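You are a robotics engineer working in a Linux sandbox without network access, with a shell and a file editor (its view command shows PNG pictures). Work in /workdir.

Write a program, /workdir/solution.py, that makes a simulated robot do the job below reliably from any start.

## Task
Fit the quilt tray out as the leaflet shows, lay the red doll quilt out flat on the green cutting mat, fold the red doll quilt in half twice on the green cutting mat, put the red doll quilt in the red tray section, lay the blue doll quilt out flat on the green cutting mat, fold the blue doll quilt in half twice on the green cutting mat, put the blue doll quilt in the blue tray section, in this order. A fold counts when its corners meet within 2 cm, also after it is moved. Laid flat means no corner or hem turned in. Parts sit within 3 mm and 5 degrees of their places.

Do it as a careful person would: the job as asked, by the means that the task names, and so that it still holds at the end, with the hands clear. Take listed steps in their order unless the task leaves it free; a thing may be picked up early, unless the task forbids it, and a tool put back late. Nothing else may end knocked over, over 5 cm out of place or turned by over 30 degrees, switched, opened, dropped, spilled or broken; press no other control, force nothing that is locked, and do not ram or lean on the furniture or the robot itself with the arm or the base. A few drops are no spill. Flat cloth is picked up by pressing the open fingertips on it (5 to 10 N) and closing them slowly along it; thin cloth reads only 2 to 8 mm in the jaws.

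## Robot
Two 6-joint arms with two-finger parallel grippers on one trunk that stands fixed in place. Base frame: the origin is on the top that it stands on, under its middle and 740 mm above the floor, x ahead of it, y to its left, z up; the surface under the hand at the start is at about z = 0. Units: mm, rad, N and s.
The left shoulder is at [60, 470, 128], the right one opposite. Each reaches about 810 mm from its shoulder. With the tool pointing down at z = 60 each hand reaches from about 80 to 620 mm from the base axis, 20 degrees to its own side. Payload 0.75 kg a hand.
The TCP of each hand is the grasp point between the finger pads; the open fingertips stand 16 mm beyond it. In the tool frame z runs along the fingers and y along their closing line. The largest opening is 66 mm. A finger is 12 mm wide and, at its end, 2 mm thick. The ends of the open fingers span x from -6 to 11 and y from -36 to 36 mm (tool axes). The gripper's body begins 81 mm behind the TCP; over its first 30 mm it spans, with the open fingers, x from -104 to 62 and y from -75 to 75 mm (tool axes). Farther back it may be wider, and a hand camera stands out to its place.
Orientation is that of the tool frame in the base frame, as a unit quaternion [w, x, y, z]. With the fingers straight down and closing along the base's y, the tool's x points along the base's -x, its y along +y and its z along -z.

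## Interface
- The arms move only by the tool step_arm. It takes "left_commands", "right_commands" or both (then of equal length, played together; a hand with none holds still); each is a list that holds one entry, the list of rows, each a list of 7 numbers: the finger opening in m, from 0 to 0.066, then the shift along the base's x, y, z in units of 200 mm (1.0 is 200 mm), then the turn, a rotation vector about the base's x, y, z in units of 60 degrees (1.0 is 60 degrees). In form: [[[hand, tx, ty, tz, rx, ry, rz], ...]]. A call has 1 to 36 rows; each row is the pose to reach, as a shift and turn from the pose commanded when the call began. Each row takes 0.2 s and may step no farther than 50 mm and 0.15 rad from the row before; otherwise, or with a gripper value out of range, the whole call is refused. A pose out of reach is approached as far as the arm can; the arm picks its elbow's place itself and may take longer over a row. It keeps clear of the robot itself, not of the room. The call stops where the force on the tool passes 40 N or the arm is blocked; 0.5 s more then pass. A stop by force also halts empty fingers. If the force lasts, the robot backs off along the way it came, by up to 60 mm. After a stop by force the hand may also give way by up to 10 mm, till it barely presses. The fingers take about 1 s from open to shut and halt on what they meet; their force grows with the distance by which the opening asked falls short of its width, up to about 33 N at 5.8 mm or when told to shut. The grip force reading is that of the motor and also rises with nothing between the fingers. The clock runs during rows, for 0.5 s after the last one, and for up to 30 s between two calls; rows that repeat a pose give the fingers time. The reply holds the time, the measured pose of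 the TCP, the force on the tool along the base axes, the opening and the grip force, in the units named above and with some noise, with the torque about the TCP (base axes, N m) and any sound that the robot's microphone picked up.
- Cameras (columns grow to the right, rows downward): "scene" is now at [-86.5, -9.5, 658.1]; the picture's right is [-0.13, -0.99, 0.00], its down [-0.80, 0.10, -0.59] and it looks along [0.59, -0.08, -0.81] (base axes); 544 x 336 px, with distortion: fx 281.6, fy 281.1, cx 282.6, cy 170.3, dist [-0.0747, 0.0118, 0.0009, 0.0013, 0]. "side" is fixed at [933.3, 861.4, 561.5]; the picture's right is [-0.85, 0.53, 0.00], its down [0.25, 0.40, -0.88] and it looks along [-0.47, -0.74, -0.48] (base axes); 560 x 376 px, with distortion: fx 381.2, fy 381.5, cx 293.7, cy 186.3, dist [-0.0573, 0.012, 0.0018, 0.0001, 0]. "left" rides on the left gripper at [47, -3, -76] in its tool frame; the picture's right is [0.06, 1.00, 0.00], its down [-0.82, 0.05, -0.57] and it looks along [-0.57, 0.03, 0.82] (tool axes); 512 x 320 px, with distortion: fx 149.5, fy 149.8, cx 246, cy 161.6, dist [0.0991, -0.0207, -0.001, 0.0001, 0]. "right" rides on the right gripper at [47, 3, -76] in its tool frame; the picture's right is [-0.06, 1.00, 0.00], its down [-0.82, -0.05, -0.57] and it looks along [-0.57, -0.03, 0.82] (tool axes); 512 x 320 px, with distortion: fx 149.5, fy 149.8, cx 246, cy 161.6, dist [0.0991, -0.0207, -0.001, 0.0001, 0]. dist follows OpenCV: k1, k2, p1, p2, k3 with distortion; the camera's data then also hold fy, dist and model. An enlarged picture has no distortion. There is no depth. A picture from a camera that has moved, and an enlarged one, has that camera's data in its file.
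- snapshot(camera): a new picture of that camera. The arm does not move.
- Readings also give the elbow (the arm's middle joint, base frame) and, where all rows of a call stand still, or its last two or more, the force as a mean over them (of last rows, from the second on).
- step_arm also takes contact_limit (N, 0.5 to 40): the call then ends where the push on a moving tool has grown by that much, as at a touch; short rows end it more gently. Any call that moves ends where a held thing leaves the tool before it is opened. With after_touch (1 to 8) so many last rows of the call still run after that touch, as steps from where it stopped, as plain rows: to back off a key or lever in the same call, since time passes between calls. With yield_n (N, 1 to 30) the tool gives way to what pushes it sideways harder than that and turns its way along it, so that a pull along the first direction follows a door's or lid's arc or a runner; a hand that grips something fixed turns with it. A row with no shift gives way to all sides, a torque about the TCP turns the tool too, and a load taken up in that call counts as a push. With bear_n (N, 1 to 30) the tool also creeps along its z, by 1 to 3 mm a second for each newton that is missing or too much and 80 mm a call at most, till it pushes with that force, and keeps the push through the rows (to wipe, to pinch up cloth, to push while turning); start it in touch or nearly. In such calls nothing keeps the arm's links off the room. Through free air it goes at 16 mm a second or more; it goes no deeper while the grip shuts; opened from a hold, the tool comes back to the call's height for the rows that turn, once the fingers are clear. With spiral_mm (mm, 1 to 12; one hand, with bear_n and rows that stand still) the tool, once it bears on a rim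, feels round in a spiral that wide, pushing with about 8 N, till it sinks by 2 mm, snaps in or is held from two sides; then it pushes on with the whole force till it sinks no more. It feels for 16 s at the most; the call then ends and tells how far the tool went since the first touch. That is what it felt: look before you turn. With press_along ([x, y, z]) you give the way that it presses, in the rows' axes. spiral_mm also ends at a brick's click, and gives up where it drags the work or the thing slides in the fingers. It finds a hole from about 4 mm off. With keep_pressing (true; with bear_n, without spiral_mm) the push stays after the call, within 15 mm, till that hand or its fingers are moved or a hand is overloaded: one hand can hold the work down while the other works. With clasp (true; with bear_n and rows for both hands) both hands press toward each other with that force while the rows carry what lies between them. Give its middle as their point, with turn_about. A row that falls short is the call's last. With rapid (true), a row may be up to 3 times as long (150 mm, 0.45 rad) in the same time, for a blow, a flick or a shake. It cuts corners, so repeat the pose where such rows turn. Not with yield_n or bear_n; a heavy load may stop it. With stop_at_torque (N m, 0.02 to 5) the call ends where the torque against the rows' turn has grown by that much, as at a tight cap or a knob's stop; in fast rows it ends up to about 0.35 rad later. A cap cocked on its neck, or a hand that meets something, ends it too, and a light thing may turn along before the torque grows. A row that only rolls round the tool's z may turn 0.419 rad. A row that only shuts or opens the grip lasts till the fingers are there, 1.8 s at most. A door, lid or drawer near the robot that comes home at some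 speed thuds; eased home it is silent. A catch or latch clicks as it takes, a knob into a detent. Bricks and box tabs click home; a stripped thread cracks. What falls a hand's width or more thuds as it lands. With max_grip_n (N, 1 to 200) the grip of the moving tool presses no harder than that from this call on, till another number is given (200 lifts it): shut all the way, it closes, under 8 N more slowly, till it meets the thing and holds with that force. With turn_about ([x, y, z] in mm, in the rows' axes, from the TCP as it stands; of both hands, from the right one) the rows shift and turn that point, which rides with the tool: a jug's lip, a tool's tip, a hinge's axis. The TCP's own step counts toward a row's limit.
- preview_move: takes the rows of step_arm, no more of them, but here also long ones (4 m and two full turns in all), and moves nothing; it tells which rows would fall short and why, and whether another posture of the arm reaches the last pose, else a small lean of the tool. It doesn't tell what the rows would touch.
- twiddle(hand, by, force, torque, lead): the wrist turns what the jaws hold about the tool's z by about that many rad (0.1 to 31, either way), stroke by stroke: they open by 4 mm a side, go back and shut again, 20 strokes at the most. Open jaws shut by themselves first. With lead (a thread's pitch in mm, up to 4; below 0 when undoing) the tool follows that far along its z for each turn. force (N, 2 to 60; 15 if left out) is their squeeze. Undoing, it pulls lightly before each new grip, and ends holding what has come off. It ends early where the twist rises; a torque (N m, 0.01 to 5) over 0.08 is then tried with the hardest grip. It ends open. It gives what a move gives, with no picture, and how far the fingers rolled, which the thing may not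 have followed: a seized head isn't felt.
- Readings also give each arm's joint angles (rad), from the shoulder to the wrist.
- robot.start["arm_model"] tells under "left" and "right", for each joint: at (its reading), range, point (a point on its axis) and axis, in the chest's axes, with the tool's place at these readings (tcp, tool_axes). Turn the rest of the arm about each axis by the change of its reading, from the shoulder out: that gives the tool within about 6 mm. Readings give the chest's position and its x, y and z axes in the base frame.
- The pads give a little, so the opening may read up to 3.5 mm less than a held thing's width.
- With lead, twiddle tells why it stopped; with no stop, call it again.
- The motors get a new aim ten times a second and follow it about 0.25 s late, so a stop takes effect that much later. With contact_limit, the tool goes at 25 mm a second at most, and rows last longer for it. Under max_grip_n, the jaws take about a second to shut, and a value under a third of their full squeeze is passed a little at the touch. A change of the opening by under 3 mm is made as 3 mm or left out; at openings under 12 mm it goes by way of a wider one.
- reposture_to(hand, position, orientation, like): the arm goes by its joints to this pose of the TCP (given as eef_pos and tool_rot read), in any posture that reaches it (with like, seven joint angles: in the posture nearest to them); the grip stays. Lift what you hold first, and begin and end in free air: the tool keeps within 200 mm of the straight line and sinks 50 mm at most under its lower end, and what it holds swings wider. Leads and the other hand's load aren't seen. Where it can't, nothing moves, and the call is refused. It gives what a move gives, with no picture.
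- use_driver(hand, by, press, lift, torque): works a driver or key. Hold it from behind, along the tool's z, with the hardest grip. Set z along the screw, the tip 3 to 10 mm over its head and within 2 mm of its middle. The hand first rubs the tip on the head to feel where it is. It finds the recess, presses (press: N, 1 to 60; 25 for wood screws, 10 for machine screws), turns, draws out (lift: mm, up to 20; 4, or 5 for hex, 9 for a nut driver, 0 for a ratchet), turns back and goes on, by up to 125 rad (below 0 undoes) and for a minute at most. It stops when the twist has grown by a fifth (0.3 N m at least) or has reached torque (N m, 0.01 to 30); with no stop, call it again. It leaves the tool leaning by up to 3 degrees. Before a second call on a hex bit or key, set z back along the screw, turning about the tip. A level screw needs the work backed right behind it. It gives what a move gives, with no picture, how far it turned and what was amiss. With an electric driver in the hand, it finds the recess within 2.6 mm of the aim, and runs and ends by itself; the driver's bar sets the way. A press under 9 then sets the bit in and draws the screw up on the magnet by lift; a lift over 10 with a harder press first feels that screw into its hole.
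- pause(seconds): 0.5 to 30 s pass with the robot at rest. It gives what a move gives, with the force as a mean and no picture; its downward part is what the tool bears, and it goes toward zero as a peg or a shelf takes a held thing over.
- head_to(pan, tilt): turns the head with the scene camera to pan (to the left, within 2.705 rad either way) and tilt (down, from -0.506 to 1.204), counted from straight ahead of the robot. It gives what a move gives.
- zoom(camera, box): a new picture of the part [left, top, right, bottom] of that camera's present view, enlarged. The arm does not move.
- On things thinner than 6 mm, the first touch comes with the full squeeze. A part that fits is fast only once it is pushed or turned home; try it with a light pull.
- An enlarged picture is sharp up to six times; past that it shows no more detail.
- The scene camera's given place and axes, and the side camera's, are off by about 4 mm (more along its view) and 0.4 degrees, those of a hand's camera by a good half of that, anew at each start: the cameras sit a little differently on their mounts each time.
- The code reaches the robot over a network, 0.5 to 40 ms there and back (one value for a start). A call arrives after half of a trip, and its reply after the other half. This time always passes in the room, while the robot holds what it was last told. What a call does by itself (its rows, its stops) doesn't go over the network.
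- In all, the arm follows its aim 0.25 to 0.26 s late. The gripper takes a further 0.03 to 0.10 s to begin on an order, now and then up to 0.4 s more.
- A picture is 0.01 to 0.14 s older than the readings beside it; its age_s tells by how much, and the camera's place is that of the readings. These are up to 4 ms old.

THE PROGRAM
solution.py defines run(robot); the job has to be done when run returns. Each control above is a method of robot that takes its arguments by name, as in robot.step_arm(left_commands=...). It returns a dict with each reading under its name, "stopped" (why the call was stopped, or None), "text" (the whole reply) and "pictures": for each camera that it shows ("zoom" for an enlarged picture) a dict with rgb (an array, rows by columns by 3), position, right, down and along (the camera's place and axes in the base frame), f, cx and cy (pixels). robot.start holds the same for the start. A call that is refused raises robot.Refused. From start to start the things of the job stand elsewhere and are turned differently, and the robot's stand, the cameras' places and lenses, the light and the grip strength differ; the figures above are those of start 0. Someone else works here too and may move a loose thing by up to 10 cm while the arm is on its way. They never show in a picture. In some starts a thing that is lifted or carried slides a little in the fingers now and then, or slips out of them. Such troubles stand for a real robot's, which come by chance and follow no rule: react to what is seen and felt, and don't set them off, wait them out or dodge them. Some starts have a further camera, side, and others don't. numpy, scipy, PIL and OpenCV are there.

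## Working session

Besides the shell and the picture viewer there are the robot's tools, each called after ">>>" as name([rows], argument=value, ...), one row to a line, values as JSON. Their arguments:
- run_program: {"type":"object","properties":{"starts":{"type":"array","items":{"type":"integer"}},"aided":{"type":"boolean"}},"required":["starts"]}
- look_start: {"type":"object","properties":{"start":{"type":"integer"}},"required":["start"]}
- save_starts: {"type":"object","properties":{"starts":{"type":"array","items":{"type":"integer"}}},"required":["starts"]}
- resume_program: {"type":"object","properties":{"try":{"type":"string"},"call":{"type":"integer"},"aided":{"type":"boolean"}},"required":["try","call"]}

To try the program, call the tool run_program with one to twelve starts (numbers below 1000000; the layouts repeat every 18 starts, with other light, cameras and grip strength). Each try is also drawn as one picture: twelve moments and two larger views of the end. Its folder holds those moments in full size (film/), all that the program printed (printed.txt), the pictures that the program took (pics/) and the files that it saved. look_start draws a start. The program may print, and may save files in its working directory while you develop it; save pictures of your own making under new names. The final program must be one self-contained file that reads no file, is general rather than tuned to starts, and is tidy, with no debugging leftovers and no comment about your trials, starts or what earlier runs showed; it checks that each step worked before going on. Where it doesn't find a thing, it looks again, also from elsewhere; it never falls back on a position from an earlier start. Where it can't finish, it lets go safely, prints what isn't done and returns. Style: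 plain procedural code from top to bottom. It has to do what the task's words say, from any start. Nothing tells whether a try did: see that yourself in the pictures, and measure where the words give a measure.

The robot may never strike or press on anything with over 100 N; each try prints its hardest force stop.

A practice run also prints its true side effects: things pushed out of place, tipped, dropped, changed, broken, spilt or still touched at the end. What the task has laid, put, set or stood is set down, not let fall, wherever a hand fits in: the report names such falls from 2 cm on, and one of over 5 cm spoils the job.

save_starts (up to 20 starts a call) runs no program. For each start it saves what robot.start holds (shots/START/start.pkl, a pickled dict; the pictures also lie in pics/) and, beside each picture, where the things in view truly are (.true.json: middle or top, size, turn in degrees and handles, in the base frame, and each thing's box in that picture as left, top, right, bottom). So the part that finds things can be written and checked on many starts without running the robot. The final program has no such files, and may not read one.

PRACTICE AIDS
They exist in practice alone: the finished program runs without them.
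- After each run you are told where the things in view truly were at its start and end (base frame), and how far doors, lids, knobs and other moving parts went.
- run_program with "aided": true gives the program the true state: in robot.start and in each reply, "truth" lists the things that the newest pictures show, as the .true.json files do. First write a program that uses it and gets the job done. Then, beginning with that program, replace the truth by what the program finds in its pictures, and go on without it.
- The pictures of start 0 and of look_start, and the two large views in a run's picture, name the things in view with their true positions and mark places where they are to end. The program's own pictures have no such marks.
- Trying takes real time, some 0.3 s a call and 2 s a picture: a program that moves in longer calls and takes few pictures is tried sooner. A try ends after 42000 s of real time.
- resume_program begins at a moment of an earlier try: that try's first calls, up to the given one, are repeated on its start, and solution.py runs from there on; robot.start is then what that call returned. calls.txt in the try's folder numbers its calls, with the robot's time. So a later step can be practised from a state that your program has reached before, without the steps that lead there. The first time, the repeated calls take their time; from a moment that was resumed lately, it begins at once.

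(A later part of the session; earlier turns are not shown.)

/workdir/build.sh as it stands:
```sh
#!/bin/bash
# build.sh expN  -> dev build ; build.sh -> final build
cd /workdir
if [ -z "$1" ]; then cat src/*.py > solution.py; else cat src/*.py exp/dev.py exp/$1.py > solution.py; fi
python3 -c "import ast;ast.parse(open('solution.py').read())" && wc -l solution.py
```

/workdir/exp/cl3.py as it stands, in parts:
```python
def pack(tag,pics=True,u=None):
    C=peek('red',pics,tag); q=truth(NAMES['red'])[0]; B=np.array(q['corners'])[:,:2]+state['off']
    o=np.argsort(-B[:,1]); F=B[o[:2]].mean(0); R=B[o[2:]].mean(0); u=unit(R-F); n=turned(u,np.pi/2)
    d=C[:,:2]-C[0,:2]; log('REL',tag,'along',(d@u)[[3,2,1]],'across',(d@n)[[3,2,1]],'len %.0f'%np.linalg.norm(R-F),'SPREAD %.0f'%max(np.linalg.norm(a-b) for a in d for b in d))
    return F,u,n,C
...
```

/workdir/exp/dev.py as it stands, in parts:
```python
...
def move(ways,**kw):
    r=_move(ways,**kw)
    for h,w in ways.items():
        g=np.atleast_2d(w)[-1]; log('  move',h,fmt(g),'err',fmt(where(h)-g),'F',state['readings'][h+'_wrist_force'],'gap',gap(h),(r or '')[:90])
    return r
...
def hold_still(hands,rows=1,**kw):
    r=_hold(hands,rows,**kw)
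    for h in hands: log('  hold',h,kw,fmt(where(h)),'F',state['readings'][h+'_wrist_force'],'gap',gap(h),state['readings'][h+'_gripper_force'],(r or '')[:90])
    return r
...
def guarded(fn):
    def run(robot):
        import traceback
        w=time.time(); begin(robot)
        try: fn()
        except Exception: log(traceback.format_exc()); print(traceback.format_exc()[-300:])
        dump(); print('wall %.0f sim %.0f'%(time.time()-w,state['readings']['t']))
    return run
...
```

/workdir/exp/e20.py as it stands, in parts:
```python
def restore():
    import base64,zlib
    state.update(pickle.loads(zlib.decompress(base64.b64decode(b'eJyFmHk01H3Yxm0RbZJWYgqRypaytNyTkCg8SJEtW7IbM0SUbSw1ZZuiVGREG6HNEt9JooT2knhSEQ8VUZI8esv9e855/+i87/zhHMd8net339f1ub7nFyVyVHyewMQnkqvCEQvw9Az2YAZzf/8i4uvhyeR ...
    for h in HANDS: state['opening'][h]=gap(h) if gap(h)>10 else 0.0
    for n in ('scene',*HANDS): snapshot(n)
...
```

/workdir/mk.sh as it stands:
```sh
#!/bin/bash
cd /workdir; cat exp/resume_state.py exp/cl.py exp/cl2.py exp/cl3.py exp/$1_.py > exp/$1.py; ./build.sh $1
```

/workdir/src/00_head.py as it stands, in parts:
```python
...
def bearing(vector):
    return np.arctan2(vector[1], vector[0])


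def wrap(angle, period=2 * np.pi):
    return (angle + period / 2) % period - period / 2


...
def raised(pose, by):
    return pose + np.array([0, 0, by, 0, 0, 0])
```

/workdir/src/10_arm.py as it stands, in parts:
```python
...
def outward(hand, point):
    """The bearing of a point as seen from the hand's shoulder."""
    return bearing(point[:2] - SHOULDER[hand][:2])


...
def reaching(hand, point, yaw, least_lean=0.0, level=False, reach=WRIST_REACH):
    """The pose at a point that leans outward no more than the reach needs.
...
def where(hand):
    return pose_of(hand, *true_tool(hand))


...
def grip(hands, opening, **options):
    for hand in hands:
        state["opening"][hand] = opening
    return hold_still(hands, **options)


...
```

View /workdir/tmp/m.png

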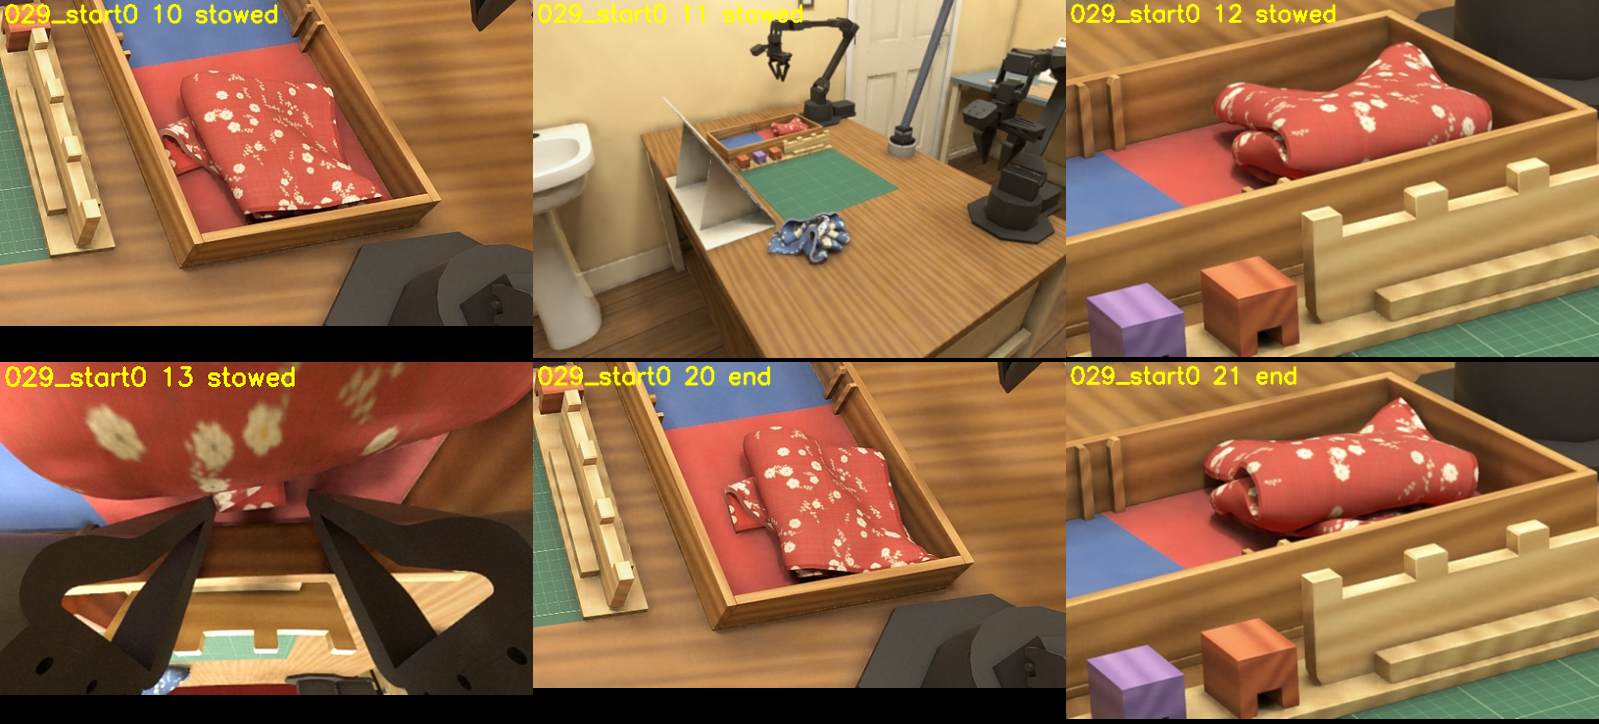

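```bash
cd /workdir; cat > exp/e21_.py <<'E'
def stroke(p,v,length,press,tag):
    h='right'; yaw=outward(h,p)+wrap(bearing(v)+np.pi/2-outward(h,p),np.pi); P=lambda s,z:reaching(h,np.r_[p+v*s,z],yaw)
    move({h:[raised(where(h),max(0,70-where(h)[2])),P(0,70),P(0,35)]})
    hold_still([h],12,bear_n=press,press_along=[0,0,-1]); z=where(h)[2]; pack(tag+' pressed z%.0f'%z,False)
    if length:
        now=where(h); move({h:now+np.r_[v*length,0,0,0,0]},step=4,rest=1); pack(tag+' stroked',False)
    move({h:raised(where(h),55)},step=10); return pack(tag+' lifted')
def main():
    restore(); F,u,n,C=pack('start',False); grip(['right'],30)
    F,u,n,C=stroke(F+u*28-n*30,u,0,5,'pat')
    F,u,n,C=stroke(F+u*28+n*40,u,0,5,'pat kink')
    F,u,n,C=stroke(F+u*75-n*35,u,16,2,'smooth')
    F,u,n,C=stroke(F+u*90-n*35,-u,12,6,'back')
run=guarded(main)
E
./mk.sh e21
```

```text
1464 solution.py
```

>>> resume_program(try="runs/022_start0", call=180, aided=true)

```text
start 0: the program ran to its end; ended at 320 s after 34 calls; force stops 0; side effects: none; picture: runs/030_start0/film.png
truly, at the start (base frame, mm): oak quilt tray middle [379.0, -368.0, 25.0], turned -87.0 degrees; tray divider middle [290.0, -195.0, 36.0], turned 0.0 degrees; cedar block middle [420.0, -195.0, 24.0], turned 0.0 degrees; lavender block middle [480.0, -195.0, 24.0], turned 0.0 degrees; cedar block middle [540.0, -195.0, 24.0], turned 0.0 degrees; red doll quilt middle [298.0, 268.0, 20.0], its own corners [[296.0, 264.0, 3.0], [377.0, 326.0, 10.0], [418.0, 199.0, 22.0], [221.0, 178.0, 3.0]], 35% lying open; green cutting mat top [380.0, 0.0, 0.0], turned -90.0 degrees; red tray section top [275.0, -373.0, 6.0], turned -87.0 degrees; blue doll quilt middle [548.0, 261.0, 22.0], its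 own corners [[460.0, 265.0, 3.0], [576.0, 327.0, 3.0], [668.0, 245.0, 9.0], [546.0, 264.0, 74.0]], 28% lying open; blue tray section top [483.0, -362.0, 6.0], turned -87.0 degrees; fittings holder middle [375.0, -195.0, 10.0], turned -90.0 degrees
truly, at the end (base frame, mm): oak quilt tray middle [379.0, -368.0, 25.0], turned -87.0 degrees; tray divider middle [290.0, -195.0, 36.0], turned 0.0 degrees; cedar block middle [420.0, -195.0, 24.0], turned 0.0 degrees; lavender block middle [480.0, -195.0, 24.0], turned 0.0 degrees; cedar block middle [540.0, -195.0, 24.0], turned 0.0 degrees; red doll quilt middle [293.0, -43.0, 15.0], its own corners [[221.0, -88.0, 3.0], [214.0, -87.0, 22.0], [218.0, -112.0, 15.0], [216.0, -107.0, 11.0]], 26% lying open; green cutting mat top [380.0, 0.0, 0.0], turned -90.0 degrees; red tray section top [275.0, -373.0, 6.0], turned -87.0 degrees; blue doll quilt middle [548.0, 261.0, 22.0], its own corners [[460.0, 265.0, 3.0], [576.0, 327.0, 3.0], [668.0, 245.0, 9.0], [546.0, 264.0, 74.0]], 28% lying open; blue tray section top [483.0, -362.0, 6.0], turned -87.0 degrees; fittings holder middle [375.0, -195.0, 10.0], turned -90.0 degrees; quilt tray leaflet middle [690.0, -50.0, 133.0], turned -90.0 degrees
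wall 275 sim 320
```

```bash
cd /workdir; grep 'REL\|stopped\|Error' runs/030_start0/log.txt | cut -c1-125; grep PEEK runs/030_start0/log.txt | sed 's/.*PEEK//; s/sides.*top/top/' | cut -c1-100
```

```text
[4 291s] REL start along [16.9 21.4  1.2] across [-2.6  0.4 -5.9] len 138 SPREAD 21
[8 298s] REL pat pressed z11 along [15.  19.6 -5.9] across [-2.5 -0.3 -9.7] len 136 SPREAD 27
[12 300s] REL pat lifted along [18.6 23.1  0.5] across [-1.2  1.8 -7.1] len 139 SPREAD 24
[15 304s] REL pat kink pressed z12 along [17.3 21.8 -1. ] across [ 0.2  3.1 -5.3] len 137 SPREAD 24
[18 305s] REL pat kink lifted along [18.6 23.   0.1] across [-1.5  2.4 -6.1] len 138 SPREAD 24
[21 310s] REL smooth pressed z37 along [18.6 23.   0.1] across [-1.5  2.4 -6.1] len 138 SPREAD 24
[23 312s] REL smooth stroked along [19.1 23.6  1.7] across [ 1.4  4.3 -3.8] len 140 SPREAD 24
[26 313s] REL smooth lifted along [19.4 23.8  0.9] across [-0.5  3.3 -4.9] len 140 SPREAD 24
[29 317s] REL back pressed z14 along [20.  22.5 -1.2] across [ 2.1  4.6 -4.3] len 139 SPREAD 25
[31 319s] REL back stroked along [20.1 22.3 -0.3] across [ 1.8  5.5 -3.2] len 139 SPREAD 24
[34 320s] REL back lifted along [19.6 24.   0.7] across [-0.4  2.7 -7. ] len 142 SPREAD 25
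 start [[217, -99, 3], [211, -99, 24], [213, -120, 14], [211, -115, 11]] top 37.0 {}
 pat pressed z11 [[215, -97, 3], [207, -89, 23], [210, -116, 16], [209, -111, 12]] top 34.0 {}
 pat lifted [[216, -98, 3], [209, -97, 23], [213, -121, 13], [211, -116, 9]] top 33.0 {}
 pat kink pressed z12 [[217, -99, 3], [212, -97, 24], [216, -121, 14], [214, -116, 11]] top 34.0 {}
 pat kink lifted [[217, -99, 3], [211, -98, 24], [215, -122, 13], [212, -117, 9]] top 33.0 {}
 smooth pressed z37 [[217, -99, 3], [211, -98, 24], [215, -122, 13], [212, -117, 9]] top 33.0 {}
 smooth stroked [[216, -101, 3], [212, -102, 25], [216, -125, 13], [214, -120, 10]] top 33.0 {}
 smooth lifted [[217, -100, 3], [212, -100, 24], [216, -124, 14], [213, -119, 10]] top 33.0 {}
 back pressed z14 [[216, -100, 3], [212, -98, 21], [216, -123, 17], [214, -120, 10]] top 33.0 {}
 back stroked [[219, -86, 3], [216, -85, 21], [219, -109, 18], [216, -106, 11]] top 32.0 {}
 back lifted [[219, -87, 3], [212, -86, 22], [216, -111, 15], [214, -106, 11]] top 33.0 {}
```

```bash
cd /workdir && ls && wc -l src/*.py exp/*.py | tail -80 && cat src/00_head.py src/10_arm.py
```

```text
build.sh
cam.py
cols.py
cols2.py
dims.py
exp
fric.py
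fric2.py
fric3.py
kin.py
lag.py
lib.py
matfit.py
mk.sh
mkresume.py
mont.py
pics
runs
shots
show.py
shows.py
solution.py
src
start0
tfit.py
tfit2.py
tips.py
tmp
    76 src/00_head.py
   194 src/10_arm.py
   248 src/20_camera.py
   209 src/30_shapes.py
   287 src/40_fit.py
    81 exp/cl.py
   112 exp/cl2.py
   160 exp/cl3.py
    69 exp/dev.py
    18 exp/e1.py
   217 exp/e10.py
    10 exp/e10_.py
   237 exp/e11.py
    30 exp/e11_.py
   243 exp/e12.py
     5 exp/e12_.py
   244 exp/e13.py
     6 exp/e13_.py
   244 exp/e14.py
     6 exp/e14_.py
   321 exp/e15.py
     3 exp/e15_.py
   305 exp/e16.py
    25 exp/e16_.py
   335 exp/e17.py
     5 exp/e17_.py
   347 exp/e18.py
     3 exp/e18_.py
   358 exp/e19.py
    14 exp/e19_.py
    33 exp/e2.py
   371 exp/e20.py
     4 exp/e20_.py
   381 exp/e21.py
    14 exp/e21_.py
    29 exp/e3.py
    17 exp/e4.py
    25 exp/e5.py
     7 exp/e6.py
    88 exp/e7.py
     7 exp/e7_.py
   117 exp/e8.py
    22 exp/e8_.py
   194 exp/e9.py
     5 exp/e9_.py
    59 exp/lib0.py
   108 exp/lib1.py
    14 exp/resume_state.py
  5907 total
"""Fits out the quilt tray, then flattens, folds and stows the two doll quilts.

Lengths are in mm and angles in rad. A hand's pose is the six numbers
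(x, y, z of the fingertips, yaw, lean toward x, lean toward y). At yaw 0 the
fingers close along y and the hand's camera looks ahead, along x.
"""
import cv2
import numpy as np
from scipy import ndimage
from scipy.spatial.transform import Rotation

HANDS = ("left", "right")
SIDE = {"left": 1.0, "right": -1.0}
SHOULDER = {hand: np.array([60.0, 470.0 * SIDE[hand], 128.0]) for hand in HANDS}
PARK = {hand: np.array([250.0, 490.0 * SIDE[hand], 200.0, 0, 0, 0]) for hand in HANDS}
UPPER_ARM, FOREARM, WRIST_TO_TIP, TCP_TO_TIP = 306.0, 300.0, 216.0, 16.0
WRIST_REACH = 572.0
JOINT_PLAY = np.array([3.0, 10.0, 10.0, 3.0, 4.0, 3.0]) / 1000
RUN_UP = np.array([18.0, 45.0, 40.0, 28.0, 28.0, 28.0]) / 1000
FINGERS_DOWN = np.diag([-1.0, 1.0, -1.0])
UP = np.array([0.0, 0.0, 1.0])
WIDE_OPEN = 66.0

MAT_HALF, MAT_GRID = 190.0, 60.0
FLOOR, HOLDER_TOP, NOTCH, GROOVE = 6.0, 8.0, 44.0, 12.0
# Tones against the mat's, and their spread.
COLOURS = {"cedar": ((0.5, 0.78, -0.12), (0.13, 0.3, 0.3)), "lavender": ((0.83, 0, -0.08), (0.2, 0.2, 0.4)),
           "pale": ((0.2, 0.3, 0.25), (0.18, 0.3, 0.25)), "red": ((1.0, 0.95, -0.52), (0.2, 0.25, 0.5)),
           "blue": ((0.53, -0.39, -0.3), (0.15, 0.2, 0.5))}

state = {}


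class Unfinished(Exception):
    """A step could not be completed."""


# ---------------------------------------------------------------- geometry

def unit(vector):
    return vector / max(np.linalg.norm(vector), 1e-9)


def heading(angle):
    return np.array([np.cos(angle), np.sin(angle)])


def bearing(vector):
    return np.arctan2(vector[1], vector[0])


def wrap(angle, period=2 * np.pi):
    return (angle + period / 2) % period - period / 2


def spin(rotation_vector):
    return Rotation.from_rotvec(rotation_vector).as_matrix()


def spin_between(before, after):
    return Rotation.from_matrix(after @ before.T).as_rotvec()


def turned(points, angle):
    """Plane points turned about the origin."""
    return np.asarray(points) @ spin(angle * UP)[:2, :2].T


def at_height(points, z):
    points = np.asarray(points, float)[..., :2]
    return np.concatenate([points, np.broadcast_to(z, points.shape[:-1])[..., None]], -1)


def raised(pose, by):
    return pose + np.array([0, 0, by, 0, 0, 0])


# ---------------------------------------------------------------- arms

def call(name, **arguments):
    reply = getattr(state["robot"], name)(**arguments)
    state["readings"].update(reply)
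    return reply


def tool_axes(pose):
    return spin([pose[5], -pose[4], 0]) @ spin(pose[3] * UP) @ FINGERS_DOWN


def outward(hand, point):
    """The bearing of a point as seen from the hand's shoulder."""
    return bearing(point[:2] - SHOULDER[hand][:2])


def pose_of(hand, tip, axes):
    lean = unit(axes[:2, 2]) * np.arccos(np.clip(-axes[2, 2], -1, 1))
    upright = spin([-lean[1], lean[0], 0]) @ axes @ FINGERS_DOWN
    middle = outward(hand, tip)
    return np.r_[tip, middle + wrap(bearing(upright[:, 0]) - middle), lean]


def wrist_distance(hand, pose):
    return np.linalg.norm(pose[:3] - WRIST_TO_TIP * tool_axes(pose)[:, 2] - SHOULDER[hand])


def reaching(hand, point, yaw, least_lean=0.0, level=False, reach=WRIST_REACH):
    """The pose at a point that leans outward no more than the reach needs.

    With level, it leans only so that both fingertips stay equally high.
    """
    away = heading(outward(hand, point))
    if level:
        away = heading(yaw) * np.sign(heading(yaw) @ away)
    for lean in np.arange(least_lean, 1.45, 0.02):
        pose = np.r_[point, yaw, away * lean]
        if wrist_distance(hand, pose) < reach:
            break
    return pose


def jacobian(hand, tip, axes):
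    """How the fingertips shift and turn with each of the six joints."""
    shoulder = SHOULDER[hand]
    wrist = tip - WRIST_TO_TIP * axes[:, 2]
    line = unit(wrist - shoulder)
    length = np.clip(np.linalg.norm(wrist - shoulder), 100, 600)
    across = unit(np.cross(UP, line))
    part = (length ** 2 + UPPER_ARM ** 2 - FOREARM ** 2) / (2 * length)
    elbow = shoulder + line * part + np.cross(line, across) * np.sqrt(UPPER_ARM ** 2 - part ** 2)
    fore = unit(wrist - elbow)
    joints = np.array([UP, across, across, fore, unit(np.cross(fore, axes[:, 2])), axes[:, 2]])
    pivots = np.array([shoulder, shoulder, elbow, wrist, wrist, tip])
    return np.vstack([np.cross(joints, tip - pivots).T, joints.T])


def error_terms(hand, tip, axes):
    """The pose error per unit of each joint, tool and base offset."""
    none, eye = np.zeros((3, 3)), np.eye(3)
    lever = np.cross(eye, tip - SHOULDER[hand]).T
    return np.hstack([0.03 * jacobian(hand, tip, axes),
                      np.block([[3 * axes, none], [none, 0.005 * axes]]),
                      np.block([[6 * eye, 0.012 * lever], [none, 0.012 * eye]])])


def pose_error(hand, tip, axes):
    return error_terms(hand, tip, axes) @ state["offsets"][hand]


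def read_tool(hand):
    """The fingertips' place and the tool's axes as the motors read them."""
    w, x, y, z = state["readings"][hand + "_tool_rot"]
    axes = Rotation.from_quat([x, y, z, w]).as_matrix()
    return np.array(state["readings"][hand + "_eef_pos"]) + TCP_TO_TIP * axes[:, 2], axes


def true_tool(hand):
    tip, axes = read_tool(hand)
    error = pose_error(hand, tip, axes)
    return tip + error[:3], spin(error[3:]) @ axes


def where(hand):
    return pose_of(hand, *true_tool(hand))


def as_read(hand, pose):
    """What the motors will read when the hand truly is at a pose."""
    tip, axes = pose[:3], tool_axes(pose)
    for _ in range(2):
        error = pose_error(hand, tip, axes)
        tip, axes = pose[:3] - error[:3], spin(-error[3:]) @ tool_axes(pose)
    return tip, axes


def gap(hand):
    return state["readings"][hand + "_finger_gap"]


def joint_turns(joints, shift):
    weight = np.array([1, 1, 1, 200, 200, 200.0])
    return np.linalg.lstsq(joints * weight[:, None], shift * weight, rcond=1e-2)[0]


def rows_along(hand, poses, run_up=None):
    """The step_arm rows through poses, the first of which is the present one.

    A joint that changes direction is sent farther by its play. With run_up
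    (a distance per pose), all joints come to the last pose the way they sink.
    """
    slack, sent, before = state["slack"][hand], [], None
    for index, pose in enumerate(poses):
        tip, axes = as_read(hand, pose)
        joints, back = jacobian(hand, tip, axes), 0.0
        if before and run_up:
            slack = np.where(joint_turns(joints, np.r_[-UP, 0, 0, 0]) < -3e-4, -1.0, 1.0)
            back = run_up[index] * RUN_UP
        elif before:
            turns = joint_turns(joints, np.r_[tip - before[0], spin_between(before[1], axes)])
            slack = np.clip(slack + np.clip(turns / 4e-4, -1, 1), -1, 1)
        before = tip, axes
        extra = joints @ ((JOINT_PLAY - back) * slack)
        axes = spin(extra[3:]) @ axes
        sent.append((tip + extra[:3] - TCP_TO_TIP * axes[:, 2], axes))
    state["slack"][hand] = slack
    return [np.r_[state["opening"][hand] / 1000, (tcp - sent[0][0]) / 200,
                  spin_between(sent[0][1], axes) / (np.pi / 3)].tolist() for tcp, axes in sent[1:]]


def move(ways, step=34.0, rest=0, **options):
    """Moves hands together, each through its pose or poses; tells why it was stopped, if it was."""
    ways = {hand: np.vstack([where(hand), way]) for hand, way in ways.items()}
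    legs = np.array([np.diff(way, axis=0) for way in ways.values()])
    length = np.linalg.norm(legs[..., :3], axis=2) / step
    turn = (abs(legs[..., 3]) + np.linalg.norm(legs[..., 4:], axis=2)) / 0.11
    marks = np.r_[0, np.cumsum(np.maximum(length, turn).max(0) + 1e-6)]
    times = np.linspace(0, marks[-1], max(2, int(np.ceil(marks[-1]))) + 1)
    times = np.r_[times, [marks[-1]] * rest]
    poses = {hand: np.array([np.interp(times, marks, column) for column in way.T]).T
             for hand, way in ways.items()}
    for first in range(0, len(times) - 1, 36):
        commands = {hand + "_commands": [rows_along(hand, poses[hand][first:first + 37])] for hand in ways}
        stopped = call("step_arm", **commands, **options)["stopped"]
        if stopped:
            return stopped
    return None


def miss(hand, goal):
    """How far a hand is from a pose; height and turns count for less."""
    return np.linalg.norm((where(hand) - goal) * [1, 1, 0.3, 40, 40, 40])


def settle(goals, within=0.6, tries=3):
    """Brings hands in free air exactly to poses: they back off upward and creep in."""
    run_up = [0, 0.2, 0.6, 1, 1, 0.7, 0.45, 0.28, 0.16, 0.08, 0.03, 0]
    far = {hand: goal for hand, goal in goals.items() if miss(hand, goal) > 8}
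    if far:
        move(far)
    for _ in range(tries):
        commands = {}
        for hand, goal in goals.items():
            poses = [*np.linspace(where(hand), goal, 4), *[goal] * 8]
            commands[hand + "_commands"] = [rows_along(hand, poses, run_up)]
        call("step_arm", **commands)
        goals = {hand: goal for hand, goal in goals.items() if miss(hand, goal) > within}
        if not goals:
            return


def hold_still(hands, rows=1, **options):
    commands = {hand + "_commands": [[[state["opening"][hand] / 1000] + [0.0] * 6] * rows] for hand in hands}
    return call("step_arm", **commands, **options)["stopped"]


def grip(hands, opening, **options):
    for hand in hands:
        state["opening"][hand] = opening
    return hold_still(hands, **options)


def park(hands=HANDS):
    """Takes hands up and out to the sides, clear of the work and of the scene camera's view."""
    ways = {}
    for hand in hands:
        now = where(hand)
        if np.linalg.norm(now[:3] - PARK[hand][:3]) > 40:
            ways[hand] = [reaching(hand, at_height(now, max(now[2], 130)), now[3], np.hypot(*now[4:])), PARK[hand]]
    if ways:
        move(ways)
```

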